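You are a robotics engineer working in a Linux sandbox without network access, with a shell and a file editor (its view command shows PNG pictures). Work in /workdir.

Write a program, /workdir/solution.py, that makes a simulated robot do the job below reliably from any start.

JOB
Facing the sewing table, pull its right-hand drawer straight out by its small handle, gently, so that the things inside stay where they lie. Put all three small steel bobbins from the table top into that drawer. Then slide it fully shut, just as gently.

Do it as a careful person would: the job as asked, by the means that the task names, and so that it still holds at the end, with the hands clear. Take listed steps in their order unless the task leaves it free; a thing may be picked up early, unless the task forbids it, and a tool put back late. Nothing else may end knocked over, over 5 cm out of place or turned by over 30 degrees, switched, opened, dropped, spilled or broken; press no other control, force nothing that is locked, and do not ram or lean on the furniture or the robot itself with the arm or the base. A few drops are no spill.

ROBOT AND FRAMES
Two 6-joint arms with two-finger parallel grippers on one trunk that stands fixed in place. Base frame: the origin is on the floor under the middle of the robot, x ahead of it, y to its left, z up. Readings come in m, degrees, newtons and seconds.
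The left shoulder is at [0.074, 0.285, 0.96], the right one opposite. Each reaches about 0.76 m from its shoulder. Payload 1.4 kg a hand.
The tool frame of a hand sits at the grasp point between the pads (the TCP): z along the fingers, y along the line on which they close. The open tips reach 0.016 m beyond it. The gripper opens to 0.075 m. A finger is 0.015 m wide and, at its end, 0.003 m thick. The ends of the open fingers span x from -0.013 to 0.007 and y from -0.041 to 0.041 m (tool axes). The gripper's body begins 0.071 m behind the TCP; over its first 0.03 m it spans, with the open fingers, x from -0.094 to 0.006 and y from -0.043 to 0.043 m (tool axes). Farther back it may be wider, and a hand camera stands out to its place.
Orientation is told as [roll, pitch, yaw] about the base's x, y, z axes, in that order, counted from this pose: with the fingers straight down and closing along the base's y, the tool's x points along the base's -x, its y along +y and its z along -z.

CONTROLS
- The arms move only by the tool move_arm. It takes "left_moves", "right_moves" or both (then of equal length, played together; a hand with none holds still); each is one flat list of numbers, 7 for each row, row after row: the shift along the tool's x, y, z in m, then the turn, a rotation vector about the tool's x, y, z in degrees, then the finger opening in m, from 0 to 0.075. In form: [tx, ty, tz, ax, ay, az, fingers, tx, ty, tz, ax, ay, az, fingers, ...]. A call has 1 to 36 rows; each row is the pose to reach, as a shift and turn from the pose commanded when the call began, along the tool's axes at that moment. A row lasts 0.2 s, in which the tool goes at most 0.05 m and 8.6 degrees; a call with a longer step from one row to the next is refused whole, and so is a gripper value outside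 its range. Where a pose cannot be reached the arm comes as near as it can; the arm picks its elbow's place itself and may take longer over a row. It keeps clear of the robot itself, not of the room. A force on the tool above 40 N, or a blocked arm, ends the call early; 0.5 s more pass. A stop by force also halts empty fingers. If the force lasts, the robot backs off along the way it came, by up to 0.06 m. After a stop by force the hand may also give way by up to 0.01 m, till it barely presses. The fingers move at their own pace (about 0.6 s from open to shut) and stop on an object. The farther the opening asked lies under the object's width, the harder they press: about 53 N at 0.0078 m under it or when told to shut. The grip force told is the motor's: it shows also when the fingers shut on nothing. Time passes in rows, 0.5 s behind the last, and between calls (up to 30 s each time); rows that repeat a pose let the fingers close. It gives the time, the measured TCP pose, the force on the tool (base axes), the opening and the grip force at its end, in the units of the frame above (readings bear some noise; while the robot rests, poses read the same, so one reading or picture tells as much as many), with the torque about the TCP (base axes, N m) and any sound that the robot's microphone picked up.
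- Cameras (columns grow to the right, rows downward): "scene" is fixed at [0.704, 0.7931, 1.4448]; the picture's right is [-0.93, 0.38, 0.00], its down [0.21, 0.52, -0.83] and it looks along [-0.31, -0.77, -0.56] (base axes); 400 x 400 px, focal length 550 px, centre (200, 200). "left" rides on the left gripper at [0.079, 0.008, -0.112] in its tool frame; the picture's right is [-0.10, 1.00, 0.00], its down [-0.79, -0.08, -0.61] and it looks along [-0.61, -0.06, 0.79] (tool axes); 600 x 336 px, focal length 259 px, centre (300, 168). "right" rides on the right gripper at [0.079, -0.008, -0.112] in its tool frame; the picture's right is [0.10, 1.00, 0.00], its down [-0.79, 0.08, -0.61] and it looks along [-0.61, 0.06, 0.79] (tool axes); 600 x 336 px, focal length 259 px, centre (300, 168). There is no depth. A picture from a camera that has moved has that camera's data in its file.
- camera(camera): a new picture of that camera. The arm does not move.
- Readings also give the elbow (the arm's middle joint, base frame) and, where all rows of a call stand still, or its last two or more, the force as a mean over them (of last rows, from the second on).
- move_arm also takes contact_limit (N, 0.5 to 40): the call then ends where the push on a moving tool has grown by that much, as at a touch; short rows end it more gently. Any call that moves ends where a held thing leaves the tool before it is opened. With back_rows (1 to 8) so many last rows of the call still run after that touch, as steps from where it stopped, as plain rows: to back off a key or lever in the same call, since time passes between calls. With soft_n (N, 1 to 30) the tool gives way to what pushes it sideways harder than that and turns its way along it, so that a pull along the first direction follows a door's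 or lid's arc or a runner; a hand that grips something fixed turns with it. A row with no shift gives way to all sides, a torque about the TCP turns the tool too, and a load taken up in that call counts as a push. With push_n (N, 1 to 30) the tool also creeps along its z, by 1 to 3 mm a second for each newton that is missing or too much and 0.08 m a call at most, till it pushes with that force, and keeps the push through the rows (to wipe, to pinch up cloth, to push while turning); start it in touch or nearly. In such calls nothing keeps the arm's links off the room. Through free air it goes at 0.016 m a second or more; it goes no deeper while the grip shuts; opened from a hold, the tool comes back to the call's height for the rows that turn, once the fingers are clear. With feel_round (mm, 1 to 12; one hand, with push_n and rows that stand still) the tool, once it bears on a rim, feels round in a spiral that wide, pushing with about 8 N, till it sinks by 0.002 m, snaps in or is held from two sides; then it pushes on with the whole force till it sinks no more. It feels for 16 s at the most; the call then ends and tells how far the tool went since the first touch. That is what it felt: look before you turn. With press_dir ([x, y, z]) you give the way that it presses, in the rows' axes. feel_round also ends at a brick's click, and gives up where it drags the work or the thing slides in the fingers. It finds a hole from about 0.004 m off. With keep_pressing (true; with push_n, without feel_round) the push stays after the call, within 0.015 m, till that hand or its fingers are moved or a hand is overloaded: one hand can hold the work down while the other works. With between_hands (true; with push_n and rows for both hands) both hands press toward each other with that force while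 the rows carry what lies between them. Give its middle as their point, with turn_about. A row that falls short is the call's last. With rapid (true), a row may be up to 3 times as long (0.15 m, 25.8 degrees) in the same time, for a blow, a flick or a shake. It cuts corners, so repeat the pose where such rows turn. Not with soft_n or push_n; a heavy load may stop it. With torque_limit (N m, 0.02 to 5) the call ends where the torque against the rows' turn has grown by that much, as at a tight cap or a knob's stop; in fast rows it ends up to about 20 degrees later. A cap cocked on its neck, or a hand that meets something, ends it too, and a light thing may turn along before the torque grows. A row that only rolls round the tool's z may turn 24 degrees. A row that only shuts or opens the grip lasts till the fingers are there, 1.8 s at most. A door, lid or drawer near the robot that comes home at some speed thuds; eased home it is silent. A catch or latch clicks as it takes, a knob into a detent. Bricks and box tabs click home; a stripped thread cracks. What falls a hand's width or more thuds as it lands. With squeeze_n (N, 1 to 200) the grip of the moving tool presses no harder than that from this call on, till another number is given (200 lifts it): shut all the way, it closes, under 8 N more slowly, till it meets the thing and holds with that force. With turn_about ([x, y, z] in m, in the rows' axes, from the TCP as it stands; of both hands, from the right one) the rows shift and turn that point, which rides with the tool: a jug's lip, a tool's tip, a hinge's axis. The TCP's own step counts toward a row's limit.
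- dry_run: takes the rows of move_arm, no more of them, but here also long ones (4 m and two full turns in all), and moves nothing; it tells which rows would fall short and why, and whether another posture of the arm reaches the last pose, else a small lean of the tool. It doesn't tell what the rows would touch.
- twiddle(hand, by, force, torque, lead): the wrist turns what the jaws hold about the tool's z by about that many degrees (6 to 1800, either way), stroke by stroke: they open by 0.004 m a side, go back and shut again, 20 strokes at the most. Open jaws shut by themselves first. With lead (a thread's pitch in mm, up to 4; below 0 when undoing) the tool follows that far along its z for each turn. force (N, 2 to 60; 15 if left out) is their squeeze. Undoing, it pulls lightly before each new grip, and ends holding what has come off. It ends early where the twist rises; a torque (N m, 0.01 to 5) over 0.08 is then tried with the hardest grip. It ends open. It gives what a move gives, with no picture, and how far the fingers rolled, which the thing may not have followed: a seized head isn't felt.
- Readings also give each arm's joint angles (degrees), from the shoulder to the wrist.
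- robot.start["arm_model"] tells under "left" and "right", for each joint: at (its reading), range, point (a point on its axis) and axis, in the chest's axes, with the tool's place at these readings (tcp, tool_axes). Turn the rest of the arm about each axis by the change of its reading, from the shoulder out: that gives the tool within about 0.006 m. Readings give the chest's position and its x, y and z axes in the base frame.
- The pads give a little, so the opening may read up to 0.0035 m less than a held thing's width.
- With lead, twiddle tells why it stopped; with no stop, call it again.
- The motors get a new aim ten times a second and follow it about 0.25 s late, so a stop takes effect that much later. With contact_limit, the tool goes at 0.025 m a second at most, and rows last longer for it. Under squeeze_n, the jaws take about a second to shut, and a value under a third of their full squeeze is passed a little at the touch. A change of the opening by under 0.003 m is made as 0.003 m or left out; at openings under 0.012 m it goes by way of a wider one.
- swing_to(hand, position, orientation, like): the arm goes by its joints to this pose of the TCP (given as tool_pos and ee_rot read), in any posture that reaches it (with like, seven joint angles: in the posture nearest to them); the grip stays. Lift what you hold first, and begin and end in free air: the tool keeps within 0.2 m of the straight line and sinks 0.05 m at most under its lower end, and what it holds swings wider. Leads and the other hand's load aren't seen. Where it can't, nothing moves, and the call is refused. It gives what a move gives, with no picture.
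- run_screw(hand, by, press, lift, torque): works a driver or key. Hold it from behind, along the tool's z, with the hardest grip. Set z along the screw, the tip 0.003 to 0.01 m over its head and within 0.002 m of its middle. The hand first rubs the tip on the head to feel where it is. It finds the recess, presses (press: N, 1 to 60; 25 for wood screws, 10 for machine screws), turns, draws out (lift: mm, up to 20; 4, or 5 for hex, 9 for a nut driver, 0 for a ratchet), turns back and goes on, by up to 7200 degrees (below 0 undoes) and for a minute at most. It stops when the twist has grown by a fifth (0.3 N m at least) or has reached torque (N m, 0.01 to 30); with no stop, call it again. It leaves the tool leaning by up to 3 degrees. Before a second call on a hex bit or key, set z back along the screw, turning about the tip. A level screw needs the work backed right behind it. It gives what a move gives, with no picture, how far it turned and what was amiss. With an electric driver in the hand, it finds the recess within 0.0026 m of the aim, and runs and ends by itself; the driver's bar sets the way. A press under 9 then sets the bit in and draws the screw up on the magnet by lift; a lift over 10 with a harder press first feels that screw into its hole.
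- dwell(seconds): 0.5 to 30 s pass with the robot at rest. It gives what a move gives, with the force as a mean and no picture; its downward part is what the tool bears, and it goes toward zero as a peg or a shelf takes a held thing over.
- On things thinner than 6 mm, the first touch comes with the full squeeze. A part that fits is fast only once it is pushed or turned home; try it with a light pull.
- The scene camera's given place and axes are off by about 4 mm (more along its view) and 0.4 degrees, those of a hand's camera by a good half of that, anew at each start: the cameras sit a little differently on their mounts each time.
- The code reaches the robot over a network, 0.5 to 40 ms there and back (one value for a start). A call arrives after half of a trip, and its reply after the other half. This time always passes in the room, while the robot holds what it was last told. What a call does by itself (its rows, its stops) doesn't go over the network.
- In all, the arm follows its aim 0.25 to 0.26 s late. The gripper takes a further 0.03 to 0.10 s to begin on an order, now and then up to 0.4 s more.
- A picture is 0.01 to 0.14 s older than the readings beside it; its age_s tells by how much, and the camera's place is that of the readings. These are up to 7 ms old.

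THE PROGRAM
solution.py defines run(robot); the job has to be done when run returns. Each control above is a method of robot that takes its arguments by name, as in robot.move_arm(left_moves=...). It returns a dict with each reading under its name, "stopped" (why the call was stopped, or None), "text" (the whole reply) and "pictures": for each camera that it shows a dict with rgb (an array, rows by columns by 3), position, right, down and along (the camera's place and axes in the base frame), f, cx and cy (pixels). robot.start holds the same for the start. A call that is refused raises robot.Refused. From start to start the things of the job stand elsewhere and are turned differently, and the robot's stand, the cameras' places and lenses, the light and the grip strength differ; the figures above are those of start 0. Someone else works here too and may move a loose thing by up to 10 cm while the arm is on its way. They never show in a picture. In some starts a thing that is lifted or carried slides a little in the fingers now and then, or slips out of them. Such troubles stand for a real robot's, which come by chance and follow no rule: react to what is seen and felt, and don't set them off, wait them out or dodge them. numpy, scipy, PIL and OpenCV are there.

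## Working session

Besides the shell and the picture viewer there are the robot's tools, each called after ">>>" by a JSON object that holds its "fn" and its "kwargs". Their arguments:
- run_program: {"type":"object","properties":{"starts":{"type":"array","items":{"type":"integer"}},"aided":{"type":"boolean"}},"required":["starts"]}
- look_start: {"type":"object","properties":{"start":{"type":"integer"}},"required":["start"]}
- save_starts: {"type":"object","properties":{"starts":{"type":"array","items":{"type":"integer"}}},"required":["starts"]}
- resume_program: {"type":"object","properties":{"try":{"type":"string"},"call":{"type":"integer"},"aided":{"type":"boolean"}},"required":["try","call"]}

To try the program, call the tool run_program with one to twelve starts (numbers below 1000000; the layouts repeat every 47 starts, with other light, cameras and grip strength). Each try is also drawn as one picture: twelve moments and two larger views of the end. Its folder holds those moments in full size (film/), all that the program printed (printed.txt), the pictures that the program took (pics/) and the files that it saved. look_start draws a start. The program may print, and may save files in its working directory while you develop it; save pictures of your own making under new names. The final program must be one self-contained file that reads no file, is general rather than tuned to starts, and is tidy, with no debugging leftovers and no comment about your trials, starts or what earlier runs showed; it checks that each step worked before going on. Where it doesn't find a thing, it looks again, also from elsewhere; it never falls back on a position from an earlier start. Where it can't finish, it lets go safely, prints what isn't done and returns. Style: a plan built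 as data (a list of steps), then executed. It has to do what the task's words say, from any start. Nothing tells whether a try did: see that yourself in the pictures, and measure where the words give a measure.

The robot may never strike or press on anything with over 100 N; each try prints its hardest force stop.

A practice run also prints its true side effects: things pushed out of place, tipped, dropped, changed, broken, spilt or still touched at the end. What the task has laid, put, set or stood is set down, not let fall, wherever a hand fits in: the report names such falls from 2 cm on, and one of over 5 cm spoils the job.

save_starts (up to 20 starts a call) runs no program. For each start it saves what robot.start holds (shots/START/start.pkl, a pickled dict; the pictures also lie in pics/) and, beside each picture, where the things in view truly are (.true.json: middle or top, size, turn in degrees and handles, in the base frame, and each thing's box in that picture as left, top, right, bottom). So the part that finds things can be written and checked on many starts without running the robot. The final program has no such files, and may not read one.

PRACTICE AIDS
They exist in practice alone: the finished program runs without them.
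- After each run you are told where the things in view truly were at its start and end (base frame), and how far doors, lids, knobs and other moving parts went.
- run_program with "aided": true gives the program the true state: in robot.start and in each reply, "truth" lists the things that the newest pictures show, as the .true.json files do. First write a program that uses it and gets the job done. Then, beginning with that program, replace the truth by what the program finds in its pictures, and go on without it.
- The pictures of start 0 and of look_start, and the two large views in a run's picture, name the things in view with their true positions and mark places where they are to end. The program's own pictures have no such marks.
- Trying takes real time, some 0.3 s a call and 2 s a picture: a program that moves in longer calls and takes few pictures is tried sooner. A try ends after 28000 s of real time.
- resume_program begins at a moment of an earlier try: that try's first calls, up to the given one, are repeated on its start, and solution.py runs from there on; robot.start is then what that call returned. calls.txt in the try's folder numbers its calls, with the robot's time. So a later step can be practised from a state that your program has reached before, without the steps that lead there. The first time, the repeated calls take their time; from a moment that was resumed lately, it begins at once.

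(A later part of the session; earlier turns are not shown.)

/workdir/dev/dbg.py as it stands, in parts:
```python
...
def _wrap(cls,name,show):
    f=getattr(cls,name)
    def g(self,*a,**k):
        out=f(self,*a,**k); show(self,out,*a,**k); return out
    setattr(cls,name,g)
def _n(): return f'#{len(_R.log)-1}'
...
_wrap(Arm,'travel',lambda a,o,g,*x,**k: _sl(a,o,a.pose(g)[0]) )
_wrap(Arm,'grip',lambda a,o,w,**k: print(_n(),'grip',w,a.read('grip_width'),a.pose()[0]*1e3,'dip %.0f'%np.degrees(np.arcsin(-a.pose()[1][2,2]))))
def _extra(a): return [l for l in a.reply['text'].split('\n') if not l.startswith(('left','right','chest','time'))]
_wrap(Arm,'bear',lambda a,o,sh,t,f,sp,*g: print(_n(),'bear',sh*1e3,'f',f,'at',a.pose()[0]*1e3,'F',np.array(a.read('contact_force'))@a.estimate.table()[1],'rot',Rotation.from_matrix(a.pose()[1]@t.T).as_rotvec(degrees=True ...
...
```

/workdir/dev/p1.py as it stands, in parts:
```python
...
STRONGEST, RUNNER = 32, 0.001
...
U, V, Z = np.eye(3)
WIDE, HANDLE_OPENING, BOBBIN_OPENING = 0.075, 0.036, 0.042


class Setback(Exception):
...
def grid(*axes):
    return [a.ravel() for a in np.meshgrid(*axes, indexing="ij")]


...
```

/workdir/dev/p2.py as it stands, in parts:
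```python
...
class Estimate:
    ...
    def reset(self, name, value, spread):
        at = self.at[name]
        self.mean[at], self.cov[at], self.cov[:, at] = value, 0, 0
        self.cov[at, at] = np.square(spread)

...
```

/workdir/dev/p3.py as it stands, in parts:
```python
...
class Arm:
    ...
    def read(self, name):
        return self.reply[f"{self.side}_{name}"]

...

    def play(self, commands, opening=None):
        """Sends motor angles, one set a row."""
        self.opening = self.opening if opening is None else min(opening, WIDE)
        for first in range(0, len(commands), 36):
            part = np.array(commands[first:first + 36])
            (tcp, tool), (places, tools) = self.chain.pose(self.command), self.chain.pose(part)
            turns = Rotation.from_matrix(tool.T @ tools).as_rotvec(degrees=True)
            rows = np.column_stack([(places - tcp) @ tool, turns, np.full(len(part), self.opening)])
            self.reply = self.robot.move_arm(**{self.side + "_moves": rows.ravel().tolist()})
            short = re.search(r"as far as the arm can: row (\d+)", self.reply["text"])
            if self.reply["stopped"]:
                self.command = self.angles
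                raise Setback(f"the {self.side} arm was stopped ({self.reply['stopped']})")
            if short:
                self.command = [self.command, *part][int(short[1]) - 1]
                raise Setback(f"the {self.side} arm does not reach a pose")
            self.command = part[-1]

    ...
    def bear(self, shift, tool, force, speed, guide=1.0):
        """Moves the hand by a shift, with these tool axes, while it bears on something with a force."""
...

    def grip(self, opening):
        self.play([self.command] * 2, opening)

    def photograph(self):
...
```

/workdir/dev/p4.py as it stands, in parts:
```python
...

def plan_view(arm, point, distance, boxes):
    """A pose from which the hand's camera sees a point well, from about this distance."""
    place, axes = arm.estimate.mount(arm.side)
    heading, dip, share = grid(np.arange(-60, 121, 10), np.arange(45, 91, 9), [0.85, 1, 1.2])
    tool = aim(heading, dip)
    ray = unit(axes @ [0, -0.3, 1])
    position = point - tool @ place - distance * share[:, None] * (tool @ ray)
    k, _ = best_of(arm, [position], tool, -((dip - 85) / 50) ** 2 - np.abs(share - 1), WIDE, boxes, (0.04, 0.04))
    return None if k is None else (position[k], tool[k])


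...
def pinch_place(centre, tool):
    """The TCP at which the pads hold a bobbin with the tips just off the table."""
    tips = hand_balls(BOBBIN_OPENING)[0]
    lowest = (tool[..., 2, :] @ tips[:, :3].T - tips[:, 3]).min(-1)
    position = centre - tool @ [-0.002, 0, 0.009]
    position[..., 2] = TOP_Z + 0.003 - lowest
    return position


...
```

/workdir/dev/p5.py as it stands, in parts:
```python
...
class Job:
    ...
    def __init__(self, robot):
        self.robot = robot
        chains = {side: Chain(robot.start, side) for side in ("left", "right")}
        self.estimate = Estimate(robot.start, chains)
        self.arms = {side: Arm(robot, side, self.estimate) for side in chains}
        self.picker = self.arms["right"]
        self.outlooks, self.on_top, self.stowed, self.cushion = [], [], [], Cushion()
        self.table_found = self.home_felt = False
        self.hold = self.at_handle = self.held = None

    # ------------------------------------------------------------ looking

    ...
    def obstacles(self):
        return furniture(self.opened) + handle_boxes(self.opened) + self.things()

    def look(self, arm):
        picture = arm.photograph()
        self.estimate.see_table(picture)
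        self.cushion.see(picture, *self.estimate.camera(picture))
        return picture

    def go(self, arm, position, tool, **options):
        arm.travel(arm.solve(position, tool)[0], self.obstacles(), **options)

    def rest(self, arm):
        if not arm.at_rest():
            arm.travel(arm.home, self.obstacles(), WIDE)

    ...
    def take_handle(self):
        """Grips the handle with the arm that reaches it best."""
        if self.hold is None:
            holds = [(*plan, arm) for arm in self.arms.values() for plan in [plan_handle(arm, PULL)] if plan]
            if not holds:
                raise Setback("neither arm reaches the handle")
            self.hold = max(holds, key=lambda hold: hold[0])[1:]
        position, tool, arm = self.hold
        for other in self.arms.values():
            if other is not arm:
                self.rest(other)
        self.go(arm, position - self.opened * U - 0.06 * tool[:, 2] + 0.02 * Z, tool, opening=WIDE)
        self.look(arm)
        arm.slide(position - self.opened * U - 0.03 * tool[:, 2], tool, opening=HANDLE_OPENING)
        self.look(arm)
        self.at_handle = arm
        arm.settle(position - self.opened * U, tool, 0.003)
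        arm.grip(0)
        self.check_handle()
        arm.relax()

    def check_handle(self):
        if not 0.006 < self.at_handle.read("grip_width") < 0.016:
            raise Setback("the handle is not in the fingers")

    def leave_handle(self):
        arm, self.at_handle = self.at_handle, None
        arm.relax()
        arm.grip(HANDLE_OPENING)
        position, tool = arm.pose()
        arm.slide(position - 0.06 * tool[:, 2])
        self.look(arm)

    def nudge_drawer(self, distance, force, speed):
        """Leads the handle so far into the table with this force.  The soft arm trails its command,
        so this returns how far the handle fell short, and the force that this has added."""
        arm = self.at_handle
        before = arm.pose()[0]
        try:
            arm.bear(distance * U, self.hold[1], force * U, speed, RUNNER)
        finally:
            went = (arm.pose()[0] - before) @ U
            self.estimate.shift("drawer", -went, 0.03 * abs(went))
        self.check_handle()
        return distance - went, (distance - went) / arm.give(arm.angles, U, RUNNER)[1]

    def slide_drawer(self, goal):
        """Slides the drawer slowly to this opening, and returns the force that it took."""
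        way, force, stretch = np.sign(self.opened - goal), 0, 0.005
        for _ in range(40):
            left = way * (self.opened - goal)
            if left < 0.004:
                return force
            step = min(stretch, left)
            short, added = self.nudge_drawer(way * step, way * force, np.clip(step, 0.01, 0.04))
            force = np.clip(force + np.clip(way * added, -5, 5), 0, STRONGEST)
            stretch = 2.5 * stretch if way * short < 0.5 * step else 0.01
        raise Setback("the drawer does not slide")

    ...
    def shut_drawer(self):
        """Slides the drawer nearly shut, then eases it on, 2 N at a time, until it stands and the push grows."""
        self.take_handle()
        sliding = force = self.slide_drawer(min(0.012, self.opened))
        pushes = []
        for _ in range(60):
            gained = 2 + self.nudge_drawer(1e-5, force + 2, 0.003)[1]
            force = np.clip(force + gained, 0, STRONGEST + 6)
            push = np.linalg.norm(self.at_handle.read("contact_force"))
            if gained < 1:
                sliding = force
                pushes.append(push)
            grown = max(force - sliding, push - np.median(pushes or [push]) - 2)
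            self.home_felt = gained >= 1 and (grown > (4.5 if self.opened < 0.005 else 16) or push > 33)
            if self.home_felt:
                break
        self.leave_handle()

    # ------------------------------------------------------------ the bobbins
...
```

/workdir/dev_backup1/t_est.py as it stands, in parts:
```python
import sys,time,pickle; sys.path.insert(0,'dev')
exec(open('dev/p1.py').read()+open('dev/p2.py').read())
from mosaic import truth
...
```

```bash
cd /workdir; cp -r dev dev_backup2; python - <<'E'
import re
def sub(f,a,b,n=1):
    s=open(f).read(); assert s.count(a)==n,(f,a,s.count(a)); open(f,'w').write(s.replace(a,b))
sub('dev/p4.py','centre - tool @ [-0.002, 0, 0.009]','centre - tool @ [-0.002, 0, 0.004]')
sub('dev/p4.py','def plan_view(arm, point, distance, boxes):','def plan_view(arm, point, distance, boxes, headings=range(-60, 121, 10), best_dip=85):')
sub('dev/p4.py','grid(np.arange(-60, 121, 10), np.arange(45, 91, 9)','grid(headings, np.arange(45, 91, 9)')
sub('dev/p4.py','-((dip - 85) / 50) ** 2','-((dip - best_dip) / 50) ** 2')
sub('dev/p3.py','def play(self, commands, opening=None):','def play(self, commands, opening=None, **options):')
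sub('dev/p3.py','rows.ravel().tolist()})','rows.ravel().tolist()}, **options)')
sub('dev/p3.py','''    def grip(self, opening):
        self.play([self.command] * 2, opening)
''','''    def spread(self, opening):
        self.play([self.command] * 2, opening)

    def grip(self, squeeze):
        self.play([self.command] * 2, 0, squeeze_n=squeeze)
''')
s=open('dev/p5.py').read()
s=s.replace('''        arm.grip(0)
        self.check_handle()''','''        arm.GRIP(HANDLE_SQUEEZE)
        self.check_handle()''').replace('''        arm.grip(0)
        position, tool = arm.pose()''','''        for squeeze in BOBBIN_SQUEEZES:
            arm.GRIP(squeeze)
        position, tool = arm.pose()''').replace('.grip(','.spread(').replace('.GRIP(','.grip(')
open('dev/p5.py','w').write(s)
sub('dev/p1.py','''WIDE, HANDLE_OPENING, BOBBIN_OPENING = 0.075, 0.036, 0.042
''','''WIDE, HANDLE_OPENING, BOBBIN_OPENING = 0.075, 0.036, 0.042
HANDLE_SQUEEZE, BOBBIN_SQUEEZES = 200, (6, 25)
''')
sub('dev/p5.py','''    def nudge_drawer(self, distance, force, speed):''','''    def nudge_drawer(self, distance, tool, force, speed):''')
sub('dev/p5.py','arm.bear(distance * U, self.hold[1], force * U','arm.bear(distance * U, tool, force * U')
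sub('dev/p5.py','self.nudge_drawer(way * step, way * force,','self.nudge_drawer(way * step, self.hold[1], way * force,')
sub('dev/p5.py','''            force = np.clip(force + np.clip(way * added, -5, 5), 0, STRONGEST)
''','''            self.friction = force = np.clip(force + np.clip(way * added, -5, 5), 0, STRONGEST)
''')
sub('dev/p5.py','''        sliding = force = self.slide_drawer(min(0.012, self.opened))
        pushes = []
        for _ in range(60):
            gained = 2 + self.nudge_drawer(1e-5, force + 2, 0.003)[1]
            force = np.clip(force + gained, 0, STRONGEST + 6)
            push = np.linalg.norm(self.at_handle.read("contact_force"))
            if gained < 1:
                sliding = force
                pushes.append(push)
            grown = max(force - sliding, push - np.median(pushes or [push]) - 2)
            self.home_felt = gained >= 1 and (grown > (4.5 if self.opened < 0.005 else 16) or push > 33)
            if self.home_felt:
                break
        self.leave_handle()
''','''        arm, force, pushes = self.at_handle, self.slide_drawer(min(0.012, self.opened)), []
        for _ in range(60):
            gained = 2 + self.nudge_drawer(1e-5, arm.pose()[1], force + 2, 0.003)[1]
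            force = np.clip(force + gained, 0, STRONGEST + 6)
            push = np.linalg.norm(arm.read("contact_force"))
            if gained < 1 and (pushes or force > self.friction - 5):
                self.friction = force
                pushes.append(push)
            grown = max(force - self.friction, push - np.median(pushes or [push]) - 2)
            self.home_felt = gained >= 1 and (grown > (4.5 if self.opened < 0.005 else 16) or push > 33)
            if self.home_felt:
                break
        self.leave_handle()
        self.inspect_drawer()

    def inspect_drawer(self):
        """Looks along the table's front, where a drawer that is not quite shut stands out from the leg."""
        self.rest(self.arms["left"])
        pose = plan_view(self.picker, np.array([0.03, -0.2, 0.67]), 0.3, self.obstacles(), (50, 60), 50)
        if pose:
            self.go(self.picker, *pose, opening=WIDE)
            self.estimate.reset("drawer", [max(self.opened, 0)], [0.008])
            self.look(self.picker)
''')
sub('dev/p5.py','''        self.hold = self.at_handle = self.held = None
''','''        self.hold = self.at_handle = self.held = None
        self.friction = 0
''')
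sub('dev/dbg.py','''def _extra(a)''','''_wrap(Arm,'spread',lambda a,o,w,**k: print(_n(),'spread',w,a.read('grip_width'),a.pose()[0]*1e3))
def _extra(a)''')
sub('dev/dbg.py',"a.read('grip_width'),a.pose()[0]*1e3,'dip","a.read('grip_width'),a.read('gripper_force'),a.pose()[0]*1e3,'dip")
E
grep -n "spread\|\.grip(" dev/p5.py; cat dev/t_plan.py
```

```text
110:        arm.grip(HANDLE_SQUEEZE)
121:        arm.spread(HANDLE_OPENING)
204:        self.picker.spread(opening)
254:            arm.grip(squeeze)
277:        arm.spread(arm.read("grip_width") + 0.012)
306:            arm.spread(max(BOBBIN_OPENING, arm.read("grip_width")))
from lib import *
import time
np.set_printoptions(precision=0,suppress=True,linewidth=150)
d=pickle.load(open('../shots/0/start.pkl','rb')); L=pickle.load(open('layouts.pkl','rb')); job=Job(types.SimpleNamespace(start=d)); arm=job.picker
CU=np.array([[0.251,-0.268,0.75],[0.313,-0.206,0.79]]); OP=PULL
def hd(t): return f'h{np.degrees(np.arctan2(t[1,2],t[0,2])):.0f} d{np.degrees(np.arcsin(-t[2,2])):.0f}'
def g(p,t,op,bx,fa): return ' g%.0f/%.0f'%tuple(1e3*np.array(arm.gaps(arm.solve(p,t)[0],op,bx,fa)))
for s in map(int,sys.argv[1:]):
    H,B=L[s]; t0=time.time(); job.estimate.reset('table',[H[0],H[1],-np.pi/4],[.01,.01,.01])
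    B=sorted([np.r_[b,0.757] for b in B],key=arm.distance); out=[]
    for i,b in enumerate(B):
        th=[CU]+[bobbin_box(o) for o in B[i+1:]]; P=plan_pinch(arm,b,OP,th)
        while P is None:
            p,t,sh=plan_drag(arm,b,OP,th,.01); out.append(f'DRAG {b[:2]*1e3} {hd(t)} roll{np.degrees(np.arctan2(t[2,1],-t[2,0])):.0f} {sh[:2]*1e3} sp{arm.chain.solve(*arm.chain.pose(arm.solve(p,t)[0]))[1]*1e3:.0f}'+g(p,t,0,furniture(OP)+th,th+[MACHINE])); b=b+.87*sh; P=plan_pinch(arm,b,OP,th)
        sc,p,t=P; out.append(f'{hd(t)} s{sc:.1f}'+g(p,t,BOBBIN_OPENING,furniture(OP)+th,th+[MACHINE])+' |')
    print(s,*out,f'{time.time()-t0:.1f}s')
```

```bash
cd /workdir/dev; (python t_plan.py $(seq 0 23) > /tmp/a.txt 2>&1 &  python t_plan.py $(seq 24 46) > /tmp/b.txt 2>&1; wait); cat /tmp/a.txt /tmp/b.txt | cut -c1-260
```

```text
0 h53 d81 s4.0 g30/82 | h53 d72 s4.0 g119/88 | h7 d66 s3.1 g3/50 | 0.1s
1 h22 d51 s3.7 g13/42 | h52 d51 s3.7 g60/42 | DRAG [ 269. -184.] h45 d28 roll-60 [-106.  -28.] sp13 g2/19 h52 d51 s3.7 g47/42 | 0.9s
2 h53 d81 s4.0 g33/57 | h60 d81 s4.0 g142/90 | h30 d78 s4.0 g37/24 | 0.1s
3 h0 d75 s3.9 g13/76 | h45 d81 s4.0 g22/78 | h53 d81 s4.0 g159/90 | 0.1s
4 h0 d81 s4.0 g15/48 | h45 d81 s4.0 g115/51 | h68 d51 s3.7 g173/49 | 0.1s
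5 h53 d81 s4.0 g90/33 | h60 d72 s4.0 g74/88 | h53 d54 s3.8 g62/50 | 0.1s
6 h38 d81 s4.0 g48/22 | h30 d72 s4.0 g14/64 | h53 d54 s3.8 g38/50 | 0.1s
7 h53 d81 s4.0 g59/88 | h60 d66 s3.9 g26/79 | h60 d54 s3.8 g142/52 | 0.1s
8 h45 d81 s4.0 g34/82 | h38 d69 s4.0 g29/64 | h52 d69 s4.0 g128/87 | 0.1s
9 h53 d78 s4.0 g77/89 | h45 d78 s4.0 g64/73 | h52 d45 s3.6 g73/27 | 0.1s
10 h45 d81 s4.0 g71/71 | h7 d66 s3.9 g13/65 | DRAG [ 303. -152.] h0 d34 roll60 [-110.    0.] sp18 g13/17 h45 d54 s3.8 g34/50 | 1.3s
11 h30 d81 s4.0 g14/49 | h45 d81 s4.0 g32/23 | h38 d69 s4.0 g79/32 | 0.1s
12 h53 d81 s4.0 g14/78 | h53 d78 s4.0 g97/89 | h52 d45 s3.6 g37/27 | 0.1s
13 h45 d63 s3.9 g43/72 | h45 d48 s3.6 g34/35 | h53 d42 s3.2 g106/19 | 0.0s
14 h38 d81 s4.0 g119/56 | h53 d72 s4.0 g98/84 | h15 d42 s2.4 g8/18 | 0.1s
15 h37 d78 s4.0 g34/80 | h30 d69 s4.0 g27/69 | h45 d51 s3.7 g85/42 | 0.1s
16 h68 d72 s4.0 g97/88 | h60 d42 s3.3 g78/19 | h45 d42 s3.3 g13/19 | 0.0s
17 h22 d78 s4.0 g56/23 | h45 d78 s4.0 g110/70 | h53 d42 s2.7 g85/19 | 0.1s
18 h30 d78 s4.0 g38/31 | h53 d63 s3.9 g35/63 | h52 d45 s3.6 g32/27 | 0.1s
19 h53 d81 s4.0 g76/44 | h45 d63 s3.9 g16/72 | h53 d63 s3.9 g102/72 | 0.1s
20 h30 d81 s4.0 g75/31 | h45 d72 s4.0 g85/88 | h38 d42 s2.5 g3/19 | 0.1s
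21 h37 d78 s4.0 g38/69 | h37 d63 s3.9 g24/63 | h52 d45 s3.6 g56/27 | 0.1s
22 h45 d78 s4.0 g35/33 | h60 d66 s3.9 g71/79 | h60 d42 s3.3 g82/19 | 0.0s
23 h45 d75 s4.0 g33/51 | h15 d63 s3.3 g6/42 | DRAG [ 322. -150.] h30 d31 roll-80 [-110.    0.] sp12 g25/13 h45 d51 s3.7 g19/42 | 2.4s
24 h45 d81 s4.0 g40/39 | h45 d81 s4.0 g46/75 | h37 d63 s3.9 g19/61 | 0.1s
25 h60 d72 s4.0 g39/88 | h68 d54 s3.8 g138/50 | DRAG [ 278. -112.] h30 d34 roll40 [-95. -55.] sp17 g22/17 h53 d57 s3.8 g38/57 | 1.8s
26 h53 d54 s3.8 g38/50 | h38 d51 s3.7 g25/42 | h45 d42 s3.3 g31/19 | 0.0s
27 h45 d81 s4.0 g61/50 | h53 d78 s4.0 g61/89 | h45 d66 s3.9 g64/75 | 0.1s
28 h38 d81 s4.0 g81/34 | h53 d81 s4.0 g35/84 | h53 d75 s4.0 g120/89 | 0.1s
29 h53 d81 s4.0 g97/71 | h53 d60 s3.9 g82/65 | h53 d42 s2.8 g13/19 | 0.1s
30 h30 d57 s3.8 g14/57 | h52 d51 s3.7 g32/42 | DRAG [ 264. -109.] h35 d37 roll40 [-78. -78.] sp15 g17/23 h53 d60 s3.9 g30/56 | 1.5s
31 h30 d78 s4.0 g28/52 | h30 d69 s3.9 g43/72 | h45 d42 s3.2 g28/19 | 0.1s
32 h60 d78 s4.0 g49/86 | h38 d72 s4.0 g23/34 | h52 d69 s4.0 g67/82 | 0.1s
33 h53 d81 s4.0 g61/67 | h52 d69 s4.0 g44/81 | h68 d66 s3.9 g138/79 | 0.1s
34 h53 d81 s4.0 g97/70 | DRAG [ 279. -176.] h15 d43 roll20 [-110.    0.] sp16 g10/30 h53 d63 s3.9 g40/64 | DRAG [ 322. -108.] h60 d31 roll-80 [-95. -55.] sp9 g11/12 h30 d48 s3.7 g15/35 | 1.7s
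35 h38 d81 s4.0 g107/32 | h60 d78 s4.0 g90/89 | h52 d51 s3.7 g92/42 | 0.1s
36 h45 d75 s4.0 g15/47 | h60 d66 s3.9 g49/79 | h60 d45 s3.6 g100/27 | 0.1s
37 h45 d81 s4.0 g79/81 | h60 d69 s4.0 g30/87 | h60 d57 s3.8 g111/57 | 0.1s
38 h38 d81 s4.0 g25/42 | h45 d81 s4.0 g91/90 | h45 d63 s3.9 g60/45 | 0.1s
39 h60 d78 s4.0 g100/89 | h7 d57 s3.7 g12/57 | h45 d57 s3.8 g33/57 | 0.1s
40 h53 d81 s4.0 g124/90 | h52 d45 s3.6 g50/27 | DRAG [ 335. -164.] h25 d25 roll-80 [-110.    0.] sp17 g14/4 h15 d48 s3.6 g13/32 | 2.0s
41 h53 d75 s4.0 g22/78 | h45 d69 s4.0 g76/85 | h52 d45 s3.3 g72/27 | 0.1s
42 h60 d81 s4.0 g61/88 | h45 d72 s4.0 g66/79 | h60 d63 s3.9 g157/78 | 0.1s
43 h45 d75 s4.0 g48/80 | h53 d63 s3.9 g47/70 | h60 d48 s3.7 g103/35 | 0.1s
44 h38 d81 s4.0 g95/27 | h60 d54 s3.8 g14/55 | h60 d45 s3.6 g106/27 | 0.1s
45 h53 d81 s4.0 g50/83 | h38 d81 s4.0 g47/48 | h45 d75 s4.0 g82/87 | 0.1s
46 h45 d81 s4.0 g60/27 | h68 d81 s4.0 g104/90 | h45 d69 s4.0 g41/69 | 0.1s
```

>>> {"fn": "run_program", "kwargs": {"starts": [142,107,111,108,114,123,110,120], "aided": true}}

```text
start 142: the program ran to its end; ended at 343 s after 158 calls; force stops 0; side effects: none; picture: runs/019_start142/film.png
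truly, at the start (base frame, m): sewing table right drawer middle [0.858, -0.069, 0.651], slid to 0.0 (shut 0.0, open 0.34); bobbin middle [0.688, -0.274, 0.757], turned -113.0 degrees; bobbin middle [0.771, -0.243, 0.757], turned 133.0 degrees; bobbin middle [0.684, -0.181, 0.757], turned -35.0 degrees; rough stone middle [0.434, -0.37, 0.865], turned 116.0 degrees; rough stone middle [0.381, -0.424, 0.863], turned 160.0 degrees; stone tray middle [0.403, -0.445, 0.862], turned -135.0 degrees; rough stone middle [0.328, -0.477, 0.863], turned 64.0 degrees; rough stone middle [0.477, -0.415, 0.864], turned -103.0 degrees; rough stone middle [0.424, -0.467, 0.864], turned 169.0 degrees; rough stone middle [0.371, -0.52, 0.863], turned -176.0 degrees
truly, at the end (base frame, m): sewing table right drawer middle [0.858, -0.069, 0.651], slid to -0.0 (shut 0.0, open 0.34); rough stone middle [0.434, -0.37, 0.865], turned 116.0 degrees; rough stone middle [0.381, -0.424, 0.863], turned 160.0 degrees; stone tray middle [0.403, -0.445, 0.862], turned -135.0 degrees; rough stone middle [0.477, -0.415, 0.864], turned -103.0 degrees; rough stone middle [0.424, -0.467, 0.864], turned 169.0 degrees; rough stone middle [0.371, -0.52, 0.863], turned -176.0 degrees; stone tumbler power switch middle [0.559, -0.537, 0.887], slid to -0.0 (shut 0.0, open 0.012); stone tumbler lid middle [0.59, -0.647, 1.025], turned to -0.0 degrees (shut 0.0, open 95.0)
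truly, parts that move: sewing table right drawer slides from 0 (shut) to 340 (open) mm: 0 at the start, 0 to 243.9 on the way, -0 at the end; stone tumbler power switch slides from 0 (shut) to 12 (open) mm: -0 at the start, -0 to -0 on the way, -0 at the end; stone tumbler lid turns from 0 (shut) to 95 (open) degrees: -0 at the start, -0 to -0 on the way, -0 at the end; sewing machine power switch slides from 0 (shut) to 12 (open) mm: -0 at the start, -0 to -0 on the way, -0 at the end; sewing machine stitch dial turns from 0 (shut) to 180 (open) degrees: 0 at the start, 0 to 0 on the way, 0 at the end; sewing machine hand wheel turns from 0 (shut) to 360 (open) degrees: -0 at the start, -0 to -0 on the way, -0 at the end; sewing machine winder switch slides from 0 (shut) to 12 (open) mm: 0 at the start, 0 to 0 on the way, 0 at the end
All steps are done.

start 107: the program ran to its end; ended at 257 s after 118 calls; force stops 0; side effects: none; picture: runs/019_start107/film.png
truly, at the start (base frame, m): sewing table right drawer middle [0.858, -0.211, 0.651], slid to 0.0 (shut 0.0, open 0.34); bobbin middle [0.73, -0.211, 0.757], turned 106.0 degrees; bobbin middle [0.645, -0.287, 0.757], turned 141.0 degrees; bobbin middle [0.712, -0.288, 0.757], turned -131.0 degrees; rough stone middle [0.434, -0.512, 0.865], turned 116.0 degrees; rough stone middle [0.381, -0.566, 0.863], turned 160.0 degrees; rough stone middle [0.477, -0.557, 0.864], turned -103.0 degrees; stone tray middle [0.403, -0.587, 0.862], turned -135.0 degrees; rough stone middle [0.328, -0.619, 0.863], turned 64.0 degrees; rough stone middle [0.424, -0.608, 0.864], turned 169.0 degrees; rough stone middle [0.371, -0.661, 0.863], turned -176.0 degrees
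truly, at the end (base frame, m): sewing table right drawer middle [0.858, -0.211, 0.651], slid to 0.0 (shut 0.0, open 0.34); bobbin middle [0.72, -0.243, 0.645], turned 138.0 degrees; rough stone middle [0.434, -0.512, 0.865], turned 116.0 degrees; rough stone middle [0.381, -0.566, 0.863], turned 160.0 degrees; rough stone middle [0.477, -0.557, 0.864], turned -103.0 degrees; stone tray middle [0.403, -0.587, 0.862], turned -135.0 degrees; rough stone middle [0.424, -0.608, 0.864], turned 169.0 degrees; rough stone middle [0.328, -0.619, 0.863], turned 64.0 degrees; rough stone middle [0.371, -0.661, 0.863], turned -176.0 degrees
truly, parts that move: sewing table right drawer slides from 0 (shut) to 340 (open) mm: 0 at the start, 0 to 239.4 on the way, 0 at the end; sewing machine power switch slides from 0 (shut) to 12 (open) mm: -0 at the start, -0 to -0 on the way, -0 at the end; sewing machine stitch dial turns from 0 (shut) to 180 (open) degrees: 0 at the start, 0 to 0 on the way, 0 at the end; stone tumbler power switch slides from 0 (shut) to 12 (open) mm: -0 at the start, -0 to -0 on the way, -0 at the end; sewing machine hand wheel turns from 0 (shut) to 360 (open) degrees: -0 at the start, -0 to -0 on the way, -0 at the end
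note #108 heard: thud
All steps are done.

start 111: the program ran to its end; ended at 252 s after 116 calls; force stops 0; side effects: none; picture: runs/019_start111/film.png
truly, at the start (base frame, m): sewing table right drawer middle [0.858, -0.211, 0.651], slid to 0.0 (shut 0.0, open 0.34); bobbin middle [0.74, -0.243, 0.757], turned -70.0 degrees; bobbin middle [0.571, -0.385, 0.757], turned -5.0 degrees; bobbin middle [0.581, -0.281, 0.757], turned -148.0 degrees; rough stone middle [0.434, -0.512, 0.865], turned 116.0 degrees; rough stone middle [0.381, -0.566, 0.863], turned 160.0 degrees; rough stone middle [0.477, -0.557, 0.864], turned -103.0 degrees; stone tray middle [0.403, -0.587, 0.862], turned -135.0 degrees; rough stone middle [0.328, -0.619, 0.863], turned 64.0 degrees; rough stone middle [0.424, -0.608, 0.864], turned 169.0 degrees
truly, at the end (base frame, m): sewing table right drawer middle [0.858, -0.211, 0.651], slid to -0.0 (shut 0.0, open 0.34); bobbin middle [0.803, -0.244, 0.645], turned -77.0 degrees; bobbin middle [0.722, -0.291, 0.644], turned 46.0 degrees; bobbin middle [0.74, -0.243, 0.645], turned -151.0 degrees; rough stone middle [0.434, -0.512, 0.865], turned 116.0 degrees; rough stone middle [0.381, -0.566, 0.863], turned 160.0 degrees; rough stone middle [0.477, -0.557, 0.864], turned -103.0 degrees; stone tray middle [0.403, -0.587, 0.862], turned -135.0 degrees; rough stone middle [0.424, -0.608, 0.864], turned 169.0 degrees; rough stone middle [0.328, -0.619, 0.863], turned 64.0 degrees; rough stone middle [0.371, -0.661, 0.863], turned -176.0 degrees
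truly, parts that move: sewing table right drawer slides from 0 (shut) to 340 (open) mm: 0 at the start, 0 to 241.5 on the way, -0 at the end; sewing machine power switch slides from 0 (shut) to 12 (open) mm: -0 at the start, -0 to -0 on the way, -0 at the end; sewing machine stitch dial turns from 0 (shut) to 180 (open) degrees: 0 at the start, 0 to 0 on the way, 0 at the end; stone tumbler power switch slides from 0 (shut) to 12 (open) mm: -0 at the start, -0 to -0 on the way, -0 at the end; sewing machine hand wheel turns from 0 (shut) to 360 (open) degrees: -0 at the start, -0 to -0 on the way, -0 at the end; sewing machine run switch slides from 0 (shut) to 12 (open) mm: -0 at the start, -0 to -0 on the way, -0 at the end; sewing machine needle bar slides from 0 (shut) to 12 (open) mm: 0.2 at the start, 0.2 to 0.2 on the way, 0.2 at the end
All steps are done.

start 108: the program ran to its end; ended at 302 s after 152 calls; force stops 0; side effects: none; picture: runs/019_start108/film.png
truly, at the start (base frame, m): sewing table right drawer middle [0.752, -0.246, 0.651], slid to 0.0 (shut 0.0, open 0.34); bobbin middle [0.72, -0.305, 0.757], turned 43.0 degrees; bobbin middle [0.598, -0.228, 0.757], turned 24.0 degrees; bobbin middle [0.46, -0.34, 0.757], turned -85.0 degrees; stone tray middle [0.297, -0.622, 0.862], turned -135.0 degrees; pin cushion middle [0.636, -0.467, 0.77]; rough stone middle [0.265, -0.697, 0.863], turned -176.0 degrees
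truly, at the end (base frame, m): sewing table right drawer middle [0.752, -0.246, 0.651], slid to 0.0 (shut 0.0, open 0.34); rough stone middle [0.328, -0.547, 0.865], turned 116.0 degrees; rough stone middle [0.371, -0.592, 0.864], turned -103.0 degrees; rough stone middle [0.275, -0.601, 0.863], turned 160.0 degrees; stone tray middle [0.297, -0.622, 0.862], turned -135.0 degrees; rough stone middle [0.318, -0.644, 0.864], turned 169.0 degrees; rough stone middle [0.222, -0.654, 0.863], turned 64.0 degrees; pin cushion middle [0.636, -0.467, 0.77]; sewing machine stitch dial middle [0.794, -0.313, 0.96], turned to 0.0 degrees (shut 0.0, open 180.0)
truly, parts that move: sewing table right drawer slides from 0 (shut) to 340 (open) mm: 0 at the start, 0 to 246.4 on the way, 0 at the end; sewing machine stitch dial turns from 0 (shut) to 180 (open) degrees: 0 at the start, 0 to 0 on the way, 0 at the end; sewing machine power switch slides from 0 (shut) to 12 (open) mm: -0 at the start, -0 to -0 on the way, -0 at the end; sewing machine hand wheel turns from 0 (shut) to 360 (open) degrees: -0 at the start, -0 to -0 on the way, -0 at the end; stone tumbler power switch slides from 0 (shut) to 12 (open) mm: -0 at the start, -0 to -0 on the way, -0 at the end; sewing machine needle bar slides from 0 (shut) to 12 (open) mm: 0.2 at the start, 0.2 to 0.2 on the way, 0.2 at the end; sewing machine run switch slides from 0 (shut) to 12 (open) mm: -0 at the start, -0 to -0 on the way, -0 at the end
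While trying to put bobbin 2 of 3 in: the right arm was stopped (stopped in row 1 (right hand): the held thing left the tool; the commanded pose is now the measured one).
While trying to put bobbin 3 of 3 in: the right arm was stopped (stopped in row 2 (right hand): the held thing left the tool; the commanded pose is now the measured one).
All steps are done.

start 114: the program ran to its end; ended at 264 s after 127 calls; force stops 0; side effects: none; picture: runs/019_start114/film.png
truly, at the start (base frame, m): sewing table right drawer middle [0.787, -0.211, 0.651], slid to 0.0 (shut 0.0, open 0.34); bobbin middle [0.598, -0.284, 0.757], turned 2.0 degrees; bobbin middle [0.73, -0.369, 0.757], turned 58.0 degrees; bobbin middle [0.516, -0.375, 0.757], turned 56.0 degrees; rough stone middle [0.364, -0.512, 0.865], turned 116.0 degrees; rough stone middle [0.31, -0.566, 0.863], turned 160.0 degrees; stone tray middle [0.332, -0.587, 0.862], turned -135.0 degrees; rough stone middle [0.258, -0.619, 0.863], turned 64.0 degrees; rough stone middle [0.3, -0.661, 0.863], turned -176.0 degrees
truly, at the end (base frame, m): sewing table right drawer middle [0.787, -0.211, 0.651], slid to -0.0 (shut 0.0, open 0.34); stone tray middle [0.332, -0.587, 0.862], turned -135.0 degrees; pin cushion middle [0.672, -0.431, 0.77]
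truly, parts that move: sewing table right drawer slides from 0 (shut) to 340 (open) mm: 0 at the start, 0 to 247.2 on the way, -0 at the end; stone tumbler power switch slides from 0 (shut) to 12 (open) mm: -0 at the start, -0 to -0 on the way, -0 at the end; sewing machine power switch slides from 0 (shut) to 12 (open) mm: -0 at the start, -0 to -0 on the way, -0 at the end; sewing machine stitch dial turns from 0 (shut) to 180 (open) degrees: 0 at the start, 0 to 0 on the way, 0 at the end; sewing machine hand wheel turns from 0 (shut) to 360 (open) degrees: -0 at the start, -0 to -0 on the way, -0 at the end; sewing machine winder switch slides from 0 (shut) to 12 (open) mm: 0 at the start, 0 to 0 on the way, 0 at the end; sewing machine needle bar slides from 0 (shut) to 12 (open) mm: 0.2 at the start, 0.2 to 0.2 on the way, 0.2 at the end; sewing machine run switch slides from 0 (shut) to 12 (open) mm: -0 at the start, -0 to -0 on the way, -0 at the end
All steps are done.

start 123: the program ran to its end; ended at 287 s after 139 calls; force stops 0; side effects: none; picture: runs/019_start123/film.png
truly, at the start (base frame, m): sewing table right drawer middle [0.787, -0.211, 0.651], slid to 0.0 (shut 0.0, open 0.34); bobbin middle [0.74, -0.322, 0.757], turned 37.0 degrees; bobbin middle [0.65, -0.235, 0.757], turned 61.0 degrees; bobbin middle [0.507, -0.269, 0.757], turned 22.0 degrees; stone tray middle [0.332, -0.587, 0.862], turned -135.0 degrees; pin cushion middle [0.672, -0.431, 0.77]; sewing machine power switch middle [0.817, -0.301, 0.844], slid to -0.0 (shut 0.0, open 0.012); sewing machine stitch dial middle [0.829, -0.278, 0.96], turned to 0.0 degrees (shut 0.0, open 180.0); sewing machine hand wheel middle [0.831, -0.385, 0.98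], turned to -0.0 degrees (shut 0.0, open 360.0); green patch middle [0.778, -0.117, 0.751], its own corners [[0.782, -0.01, 0.751], [0.675, -0.111, 0.751], [0.773, -0.22, 0.751], [0.881, -0.119, 0.751]], 100% lying open
truly, at the end (base frame, m): sewing table right drawer middle [0.787, -0.211, 0.651], slid to -0.0 (shut 0.0, open 0.34); rough stone middle [0.406, -0.557, 0.864], turned -103.0 degrees; stone tray middle [0.332, -0.587, 0.862], turned -135.0 degrees; stone tumbler power switch middle [0.488, -0.679, 0.887], slid to -0.0 (shut 0.0, open 0.012); pin cushion middle [0.672, -0.431, 0.77]
truly, parts that move: sewing table right drawer slides from 0 (shut) to 340 (open) mm: 0 at the start, 0 to 240.4 on the way, -0 at the end; sewing machine power switch slides from 0 (shut) to 12 (open) mm: -0 at the start, -0 to -0 on the way, -0 at the end; sewing machine stitch dial turns from 0 (shut) to 180 (open) degrees: 0 at the start, 0 to 0 on the way, 0 at the end; sewing machine hand wheel turns from 0 (shut) to 360 (open) degrees: -0 at the start, -0 to -0 on the way, -0 at the end; stone tumbler power switch slides from 0 (shut) to 12 (open) mm: -0 at the start, -0 to -0 on the way, -0 at the end; sewing machine needle bar slides from 0 (shut) to 12 (open) mm: 0.2 at the start, 0.2 to 0.2 on the way, 0.2 at the end
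While trying to put bobbin 2 of 3 in: the bobbin is not in the fingers.
All steps are done.

start 110: the program ran to its end; ended at 255 s after 118 calls; force stops 0; side effects: none; picture: runs/019_start110/film.png
truly, at the start (base frame, m): sewing table right drawer middle [0.787, -0.14, 0.651], slid to 0.0 (shut 0.0, open 0.34); bobbin middle [0.564, -0.107, 0.757], turned 94.0 degrees; bobbin middle [0.706, -0.12, 0.757], turned -32.0 degrees; bobbin middle [0.732, -0.278, 0.757], turned 158.0 degrees; rough stone middle [0.364, -0.441, 0.865], turned 116.0 degrees; rough stone middle [0.406, -0.486, 0.864], turned -103.0 degrees; stone tray middle [0.332, -0.516, 0.862], turned -135.0 degrees; rough stone middle [0.353, -0.538, 0.864], turned 169.0 degrees; pin cushion middle [0.672, -0.361, 0.77]; rough stone middle [0.3, -0.591, 0.863], turned -176.0 degrees; sewing machine power switch middle [0.817, -0.23, 0.844], slid to -0.0 (shut 0.0, open 0.012); sewing machine stitch dial middle [0.829, -0.207, 0.96], turned to 0.0 degrees (shut 0.0, open 180.0)
truly, at the end (base frame, m): sewing table right drawer middle [0.787, -0.14, 0.651], slid to -0.0 (shut 0.0, open 0.34); rough stone middle [0.364, -0.441, 0.865], turned 116.0 degrees; rough stone middle [0.406, -0.486, 0.864], turned -103.0 degrees; rough stone middle [0.31, -0.495, 0.863], turned 160.0 degrees; stone tray middle [0.332, -0.516, 0.862], turned -135.0 degrees; rough stone middle [0.353, -0.538, 0.864], turned 169.0 degrees; rough stone middle [0.258, -0.548, 0.863], turned 64.0 degrees; rough stone middle [0.3, -0.591, 0.863], turned -176.0 degrees; stone tumbler power switch middle [0.488, -0.608, 0.887], slid to -0.0 (shut 0.0, open 0.012); pin cushion middle [0.672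, -0.361, 0.77]
truly, parts that move: sewing table right drawer slides from 0 (shut) to 340 (open) mm: 0 at the start, 0 to 244.2 on the way, -0 at the end; sewing machine power switch slides from 0 (shut) to 12 (open) mm: -0 at the start, -0 to -0 on the way, -0 at the end; sewing machine stitch dial turns from 0 (shut) to 180 (open) degrees: 0 at the start, 0 to 0 on the way, 0 at the end; sewing machine hand wheel turns from 0 (shut) to 360 (open) degrees: -0 at the start, -0 to -0 on the way, -0 at the end; stone tumbler power switch slides from 0 (shut) to 12 (open) mm: -0 at the start, -0 to -0 on the way, -0 at the end; sewing machine needle bar slides from 0 (shut) to 12 (open) mm: 0.2 at the start, 0.2 to 0.2 on the way, 0.2 at the end; sewing machine run switch slides from 0 (shut) to 12 (open) mm: -0 at the start, -0 to -0 on the way, -0 at the end; sewing machine presser foot slides from 0 (shut) to 14 (open) mm: 0.1 at the start, 0.1 to 0.1 on the way, 0.1 at the end
All steps are done.

start 120: the program ran to its end; ended at 277 s after 133 calls; force stops 0; side effects: none; picture: runs/019_start120/film.png
truly, at the start (base frame, m): sewing table right drawer middle [0.787, -0.281, 0.651], slid to 0.0 (shut 0.0, open 0.34); bobbin middle [0.686, -0.252, 0.757], turned -48.0 degrees; bobbin middle [0.73, -0.317, 0.757], turned -42.0 degrees; bobbin middle [0.692, -0.369, 0.757], turned 80.0 degrees; rough stone middle [0.364, -0.583, 0.865], turned 116.0 degrees; rough stone middle [0.31, -0.637, 0.863], turned 160.0 degrees; rough stone middle [0.406, -0.627, 0.864], turned -103.0 degrees; stone tray middle [0.332, -0.658, 0.862], turned -135.0 degrees; rough stone middle [0.353, -0.679, 0.864], turned 169.0 degrees; rough stone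 middle [0.258, -0.689, 0.863], turned 64.0 degrees
truly, at the end (base frame, m): sewing table right drawer middle [0.787, -0.281, 0.651], slid to 0.0 (shut 0.0, open 0.34); rough stone middle [0.364, -0.583, 0.865], turned 116.0 degrees; rough stone middle [0.406, -0.627, 0.864], turned -103.0 degrees; rough stone middle [0.31, -0.637, 0.863], turned 160.0 degrees; stone tray middle [0.332, -0.658, 0.862], turned -135.0 degrees; rough stone middle [0.353, -0.679, 0.864], turned 169.0 degrees; rough stone middle [0.258, -0.689, 0.863], turned 64.0 degrees
truly, parts that move: sewing table right drawer slides from 0 (shut) to 340 (open) mm: 0 at the start, 0 to 238.9 on the way, 0 at the end; sewing machine power switch slides from 0 (shut) to 12 (open) mm: -0 at the start, -0 to -0 on the way, -0 at the end; sewing machine stitch dial turns from 0 (shut) to 180 (open) degrees: 0 at the start, 0 to 0 on the way, 0 at the end; stone tumbler power switch slides from 0 (shut) to 12 (open) mm: -0 at the start, -0 to -0 on the way, -0 at the end; sewing machine hand wheel turns from 0 (shut) to 360 (open) degrees: -0 at the start, -0 to -0 on the way, -0 at the end; sewing machine needle bar slides from 0 (shut) to 12 (open) mm: 0.2 at the start, 0.2 to 0.2 on the way, 0.2 at the end; sewing machine presser foot slides from 0 (shut) to 14 (open) mm: 0.1 at the start, 0.1 to 0.1 on the way, 0.1 at the end; sewing machine run switch slides from 0 (shut) to 12 (open) mm: -0 at the start, -0 to -0 on the way, -0 at the end
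While trying to put bobbin 3 of 3 in: the right arm was stopped (stopped in row 9 (right hand): the held thing left the tool; the commanded pose is now the measured one).
While trying to put bobbin 3 of 3 in: the bobbin is not in the fingers.
note #124 heard: thud
All steps are done.
```

```bash
cd /workdir; for s in 108 123 120; do echo == $s; grep -B9 -A14 "^While" runs/019_start$s/trace.txt | grep -v " table " | cut -c1-200; done
```

```text
== 108
#57  bobbin 0.60 [ 84. -93.] [ 86.8 -95.5]
#57   true [227.  -64.3 757. ] [ 86.3 -96.2 757. ] [ -80.6 -144.2  644. ]
#58 slide right [  81.6 -100.6  790.7] err [-1.2 -2.  -3.7] F [-5.7 -7.8  2. ] w 43.2 
#59  bobbin 0.57 [ 86.8 -95.5] [ 86.8 -95.3]
#59   true [227.  -64.3 757. ] [ 86.3 -96.2 757. ] [ -80.6 -144.2  644. ]
#60 slide right [ 84.4 -97.7 769.1] err [2.  1.2 0.6] F [-1.3 -2.   0.8] w 43.2 
#61 slide right [ 84.4 -97.7 769.1] err [0.6 2.  0.1] F [4.1 5.8 2.8] w 43.2 
#62 slide right [ 84.4 -97.7 769.1] err [ 1.1  1.2 -0.4] F [2.3 4.1 0.6] w 43.2 
While trying to put bobbin 2 of 3 in: the right arm was stopped (stopped in row 1 (right hand): the held thing left the tool; the commanded pose is now the measured one).
#65 spread 0.042 0.0416 [ 85.5 -99.7 769.7]
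#66 slide right [  74.9 -109.8  848.3] err [1.3 2.5 1.1] F [ 0.4 -0.8 -1.1] w 41.6 
#67  top [ 89. -98.] [224. -64.] in [ -82.2 -140.5] cu [ 284. -232.]
#67   true [227.  -64.3 757. ] [ 87.7 -99.  757. ] [ -80.6 -144.2  644. ]
#68 spread 0.042 0.0416 [  78.  -108.9  848.5]
#69 slide right [  78.9 -108.1  828.1] err [-0.4  0.5 -3. ] F [-3.4 -3.5  1.9] w 41.6 
#70  bobbin 0.58 [ 89. -98.] [ 87.9 -96.2]
#70   true [227.  -64.3 757. ] [ 87.7 -99.  757. ] [ -80.6 -144.2  644. ]
#71 slide right [  82.8 -101.4  790.7] err [ 1.7 -0.1 -2.4] F [2.8 4.2 0.9] w 41.6 
#72  bobbin 0.57 [ 87.9 -96.2] [ 88.4 -96.7]
#72   true [227.  -64.3 757. ] [ 87.7 -99.  757. ] [ -80.6 -144.2  644. ]
--
#86 slide right [197.5 -75.  822.4] err [-1.4 -0.5 -3.9] F [-5.3 -6.4  0.7] w 42.4 
#87  bobbin 0.58 [224. -64.] [226.1 -65.4]
#87   true [227.  -64.3 757. ] [-79.2 -86.3 644. ] [ -80.6 -144.2  644. ]
#88 slide right [213.9 -70.5 787.7] err [-0.3  0.1 -2.5] F [-6.3 -7.1  1.3] w 42.4 
#89  bobbin 0.57 [226.1 -65.4] [226.9 -66.4]
#89   true [227.  -64.3 757. ] [-79.2 -86.3 644. ] [ -80.6 -144.2  644. ]
#90 slide right [222.9 -68.  767.6] err [0.1 0.6 1. ] F [-6.3 -6.1  1.9] w 42.4 
While trying to put bobbin 3 of 3 in: the right arm was stopped (stopped in row 2 (right hand): the held thing left the tool; the commanded pose is now the measured one).
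#93 spread 0.042 0.042 [224.4 -66.6 768.2]
#94 slide right [194.1 -79.2 841.2] err [2.2 1.1 0.5] F [ 8.1  9.2 -1.8] w 42.0 
#95  top [224. -59.] in [ -82.2 -138.5] [-81.2 -80.5] cu [ 282. -232.]
#95   true [225.6 -61.5 757. ] [-79.2 -86.3 644. ] [ -80.6 -144.2  644. ]
#96 spread 0.042 0.042 [198.7 -81.2 841.5]
#97 slide right [197.5 -70.  822.4] err [-2.2 -1.1 -4.6] F [ -7.7 -11.8   2.1] w 42.0 
#98  bobbin 0.66 [224. -59.] [224.2 -60.3]
#98   true [225.6 -61.5 757. ] [-79.2 -86.3 644. ] [ -80.6 -144.2  644. ]
#99 slide right [212.  -65.3 787.7] err [ 0.1 -0.3 -0.2] F [-6.9 -7.7  1.3] w 42.0 
#100  bobbin 0.19 [224.2 -60.3] [224.3 -60.3]
#100  top [224.2 -60.3] in [ -82.2 -138.5] [-81.2 -80.5] cu [ 282. -234.]
== 123
#53 slide right [ 119.  -123.2  790.2] err [2.9 1.2 3.1] F [-4.4 -5.2  0.7] w 43.0 
#54  bobbin 0.64 [ 125.6 -116.6] [ 124.9 -116.8]
#54   true [ 253.1 -111.7  757. ] [ 128.  -113.8  757. ] [ -76.4 -132.9  644. ]
#55 slide right [ 122.3 -119.4  768.9] err [-1.1  1.8  2.5] F [ -8.9 -11.2   2.6] w 43.0 
#56 slide right [ 122.3 -119.4  768.9] err [1.8 1.7 1.5] F [-2.5 -2.5  0.7] w 43.0 
#57 slide right [ 122.3 -119.4  768.9] err [0.4 1.4 0.6] F [ 2.   3.1 -1.6] w 43.0 
#58 grip 6 0.0004 0.2 [ 122.3 -117.2  771.8] dip 60
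#59 grip 25 0.0004 0.0 [ 122.3 -117.2  771.8] dip 60
While trying to put bobbin 2 of 3 in: the bobbin is not in the fingers.
#61 spread 0.042 0.0416 [ 122.5 -117.   771.6]
#62 slide right [ 107.8 -132.   848.7] err [1.2 1.1 3.1] F [ 4.   4.6 -0.2] w 41.6 
#63  top [150. -81.] [ 249. -113.] in [ -75.5 -129.5] cu [ 280. -236.]
#63   true [ 253.1 -111.7  757. ] [152.7 -79.2 757. ] [ -76.4 -132.9  644. ]
#64 spread 0.042 0.0416 [ 111.7 -133.1  850.2]
#65 slide right [133. -98. 825.] err [1.1 2.1 6.8] F [-3.2 -3.2  0.8] w 41.6 
#66  bobbin 0.91 [150. -81.] [148.5 -80.8]
#66   true [ 253.1 -111.7  757. ] [152.7 -79.2 757. ] [ -76.4 -132.9  644. ]
#67 slide right [140.4 -88.8 789.2] err [1.5 1.6 1.6] F [-6.  -6.3  0.9] w 41.6 
#68  bobbin 0.70 [148.5 -80.8] [148.5 -80.7]
#68   true [ 253.1 -111.7  757. ] [152.7 -79.2 757. ] [ -76.4 -132.9  644. ]
== 120
#71 slide right [178.4 -73.5 787.7] err [ 1.8 -0.4 -1.9] F [-10.5  -9.5   1.8] w 41.9 
#72  bobbin 0.83 [187.8 -64.1] [187.9 -64.4]
#72   true [-73.5 -58.  645. ] [192.3 -65.1 757. ] [-63.6  22.6 645. ]
#73 slide right [184.9 -67.4 767.6] err [-2.9  0.7 -2.1] F [-7.4 -6.4  2.8] w 42.1 
#74 slide right [184.9 -67.4 767.6] err [ 0.7  0.5 -0.8] F [-6.2 -5.7  1.5] w 41.9 
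#75 grip 6 0.0304 8.0 [186.2 -67.5 766.8] dip 42
#76 grip 25 0.0299 26.1 [185.3 -66.6 766.8] dip 42
#77 slide right [185.3 -66.6 792.8] err [2.5 0.4 2.4] F [ 4.6  3.2 -2.4] w 29.9 
While trying to put bobbin 3 of 3 in: the right arm was stopped (stopped in row 9 (right hand): the held thing left the tool; the commanded pose is now the measured one).
#79 slide right [  40.  -159.9  792.8] err [-1.  -2.1 -2.5] F [ 7.1  6.1 -2.3] w 0.0 
While trying to put bobbin 3 of 3 in: the bobbin is not in the fingers.
#81 spread 0.042 0.0419 [  38.6 -163.6  789.6]
#82 slide right [  33.8 -181.9  867.4] err [-1.1 -1.  -2.6] F [ 4.5  3.  -2.9] w 41.9 
#83  top [129. -99.] in [-76.4 -52.5] [-66.4  29.5] cu [ 278. -234.]
#83   true [-73.5 -58.  645. ] [ 131.5 -101.8  757. ] [-63.6  22.6 645. ]
#84 spread 0.042 0.0419 [  34.4 -184.   865.2]
#85 slide right [ 115.4 -112.6  826.9] err [-1.9 -1.8 -3.7] F [-10.5 -10.   -0.2] w 41.9 
#86  bobbin 0.79 [129. -99.] [ 129.  -101.5]
#86   true [-73.5 -58.  645. ] [ 131.5 -101.8  757. ] [-63.6  22.6 645. ]
#87 slide right [ 122.4 -108.1  790.2] err [0.9 0.8 0.5] F [ 1.2  1.2 -0.2] w 41.9 
#88  bobbin 0.70 [ 129.  -101.5] [ 128.4 -101.1]
#88   true [-73.5 -58.  645. ] [ 131.5 -101.8  757. ] [-63.6  22.6 645. ]
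```

```bash
cd /workdir; for d in runs/019_*; do echo == $d; grep " table " $d/trace.txt | tail -2 | cut -c1-70;  grep -c "grip 200" $d/trace.txt; grep "bear" $d/trace.txt | tail -1 | cut -c1-120; done
```

```text
== runs/019_start107
#115  table right (45, 21) dr -5.9 place [714.6 -60.1 -44.6]
#117  table right (114, 19) dr -0.2 place [714.7 -60.2 -44.6]
2
#111 bear [0. 0. 0.] f [22.2  0.   0. ] at [ 12.6 -26.2 668.1] F [-20.1 -14.1   9.6] rot [-0.1  0.1  0.1]
== runs/019_start108
#148  table left (43, 5) dr -0.9 place [614.1 -97.3 -44.9]
#151  table right (112, 33) dr 0.4 place [614.3 -96.7 -45. ]
2
#144 bear [0. 0. 0.] f [7.9 0.  0. ] at [ -3.3  -5.2 674.1] F [-17.6  -1.7  10.7] rot [-0.2  0.7 -0.3]
== runs/019_start110
#114  table left (48, 9) dr 3.7 place [642.5   4.7 -45.4]
#117  table right (67, 22) dr 0.1 place [642.3   4.3 -45.3]
2
#110 bear [0. 0. 0.] f [19.9  0.   0. ] at [  5.1   4.  670.4] F [-17.   -0.6   7.6] rot [-0.  -0.1  0.1]
== runs/019_start111
#113  table right (57, 13) dr 1.1 place [710.8 -70.4 -45.1]
#115  table right (78, 12) dr -0.6 place [710.8 -70.2 -45.1]
2
#109 bear [0. 0. 0.] f [14.6  0.   0. ] at [  6.  -21.8 668.8] F [-15.9 -15.5   9.2] rot [ 0.  0. -0.]
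== runs/019_start114
#123  table left (36, 14) dr 2.2 place [630.  -70.5 -45.3]
#126  table right (74, 20) dr -0.5 place [630.6 -70.1 -45.2]
2
#119 bear [0. 0. 0.] f [13.4  0.   0. ] at [  3.4   1.6 671.4] F [-13.    0.6   8.5] rot [-0.2  0.6 -0. ]
== runs/019_start120
#130  table right (64, 15) dr 1.7 place [ 639.1 -138.3  -44.9]
#132  table right (109, 30) dr -0.2 place [ 639.2 -138.1  -44.9]
2
#126 bear [0. 0. 0.] f [19.5  0.   0. ] at [  7.9  -3.9 668.8] F [-21.3 -13.8  11.9] rot [-0.1  0.  -0. ]
== runs/019_start123
#135  table left (62, 16) dr -0.2 place [639.4 -66.3 -45. ]
#138  table right (108, 42) dr -0.7 place [639.7 -65.9 -45. ]
2
#131 bear [0. 0. 0.] f [24.6  0.   0. ] at [  8.5   7.5 673.8] F [-25.3  -5.8  15.8] rot [-0.1 -0.1  0.1]
== runs/019_start142
#154  table left (70, 7) dr -1.1 place [706.5  80.9 -44.7]
#157  table right (81, 13) dr -0.1 place [706.4  80.7 -44.8]
2
#150 bear [0. 0. 0.] f [19.7  0.   0. ] at [  7.4  -4.6 673.3] F [-24.6  -7.5  13.5] rot [-0.1  0.2 -0.1]
```

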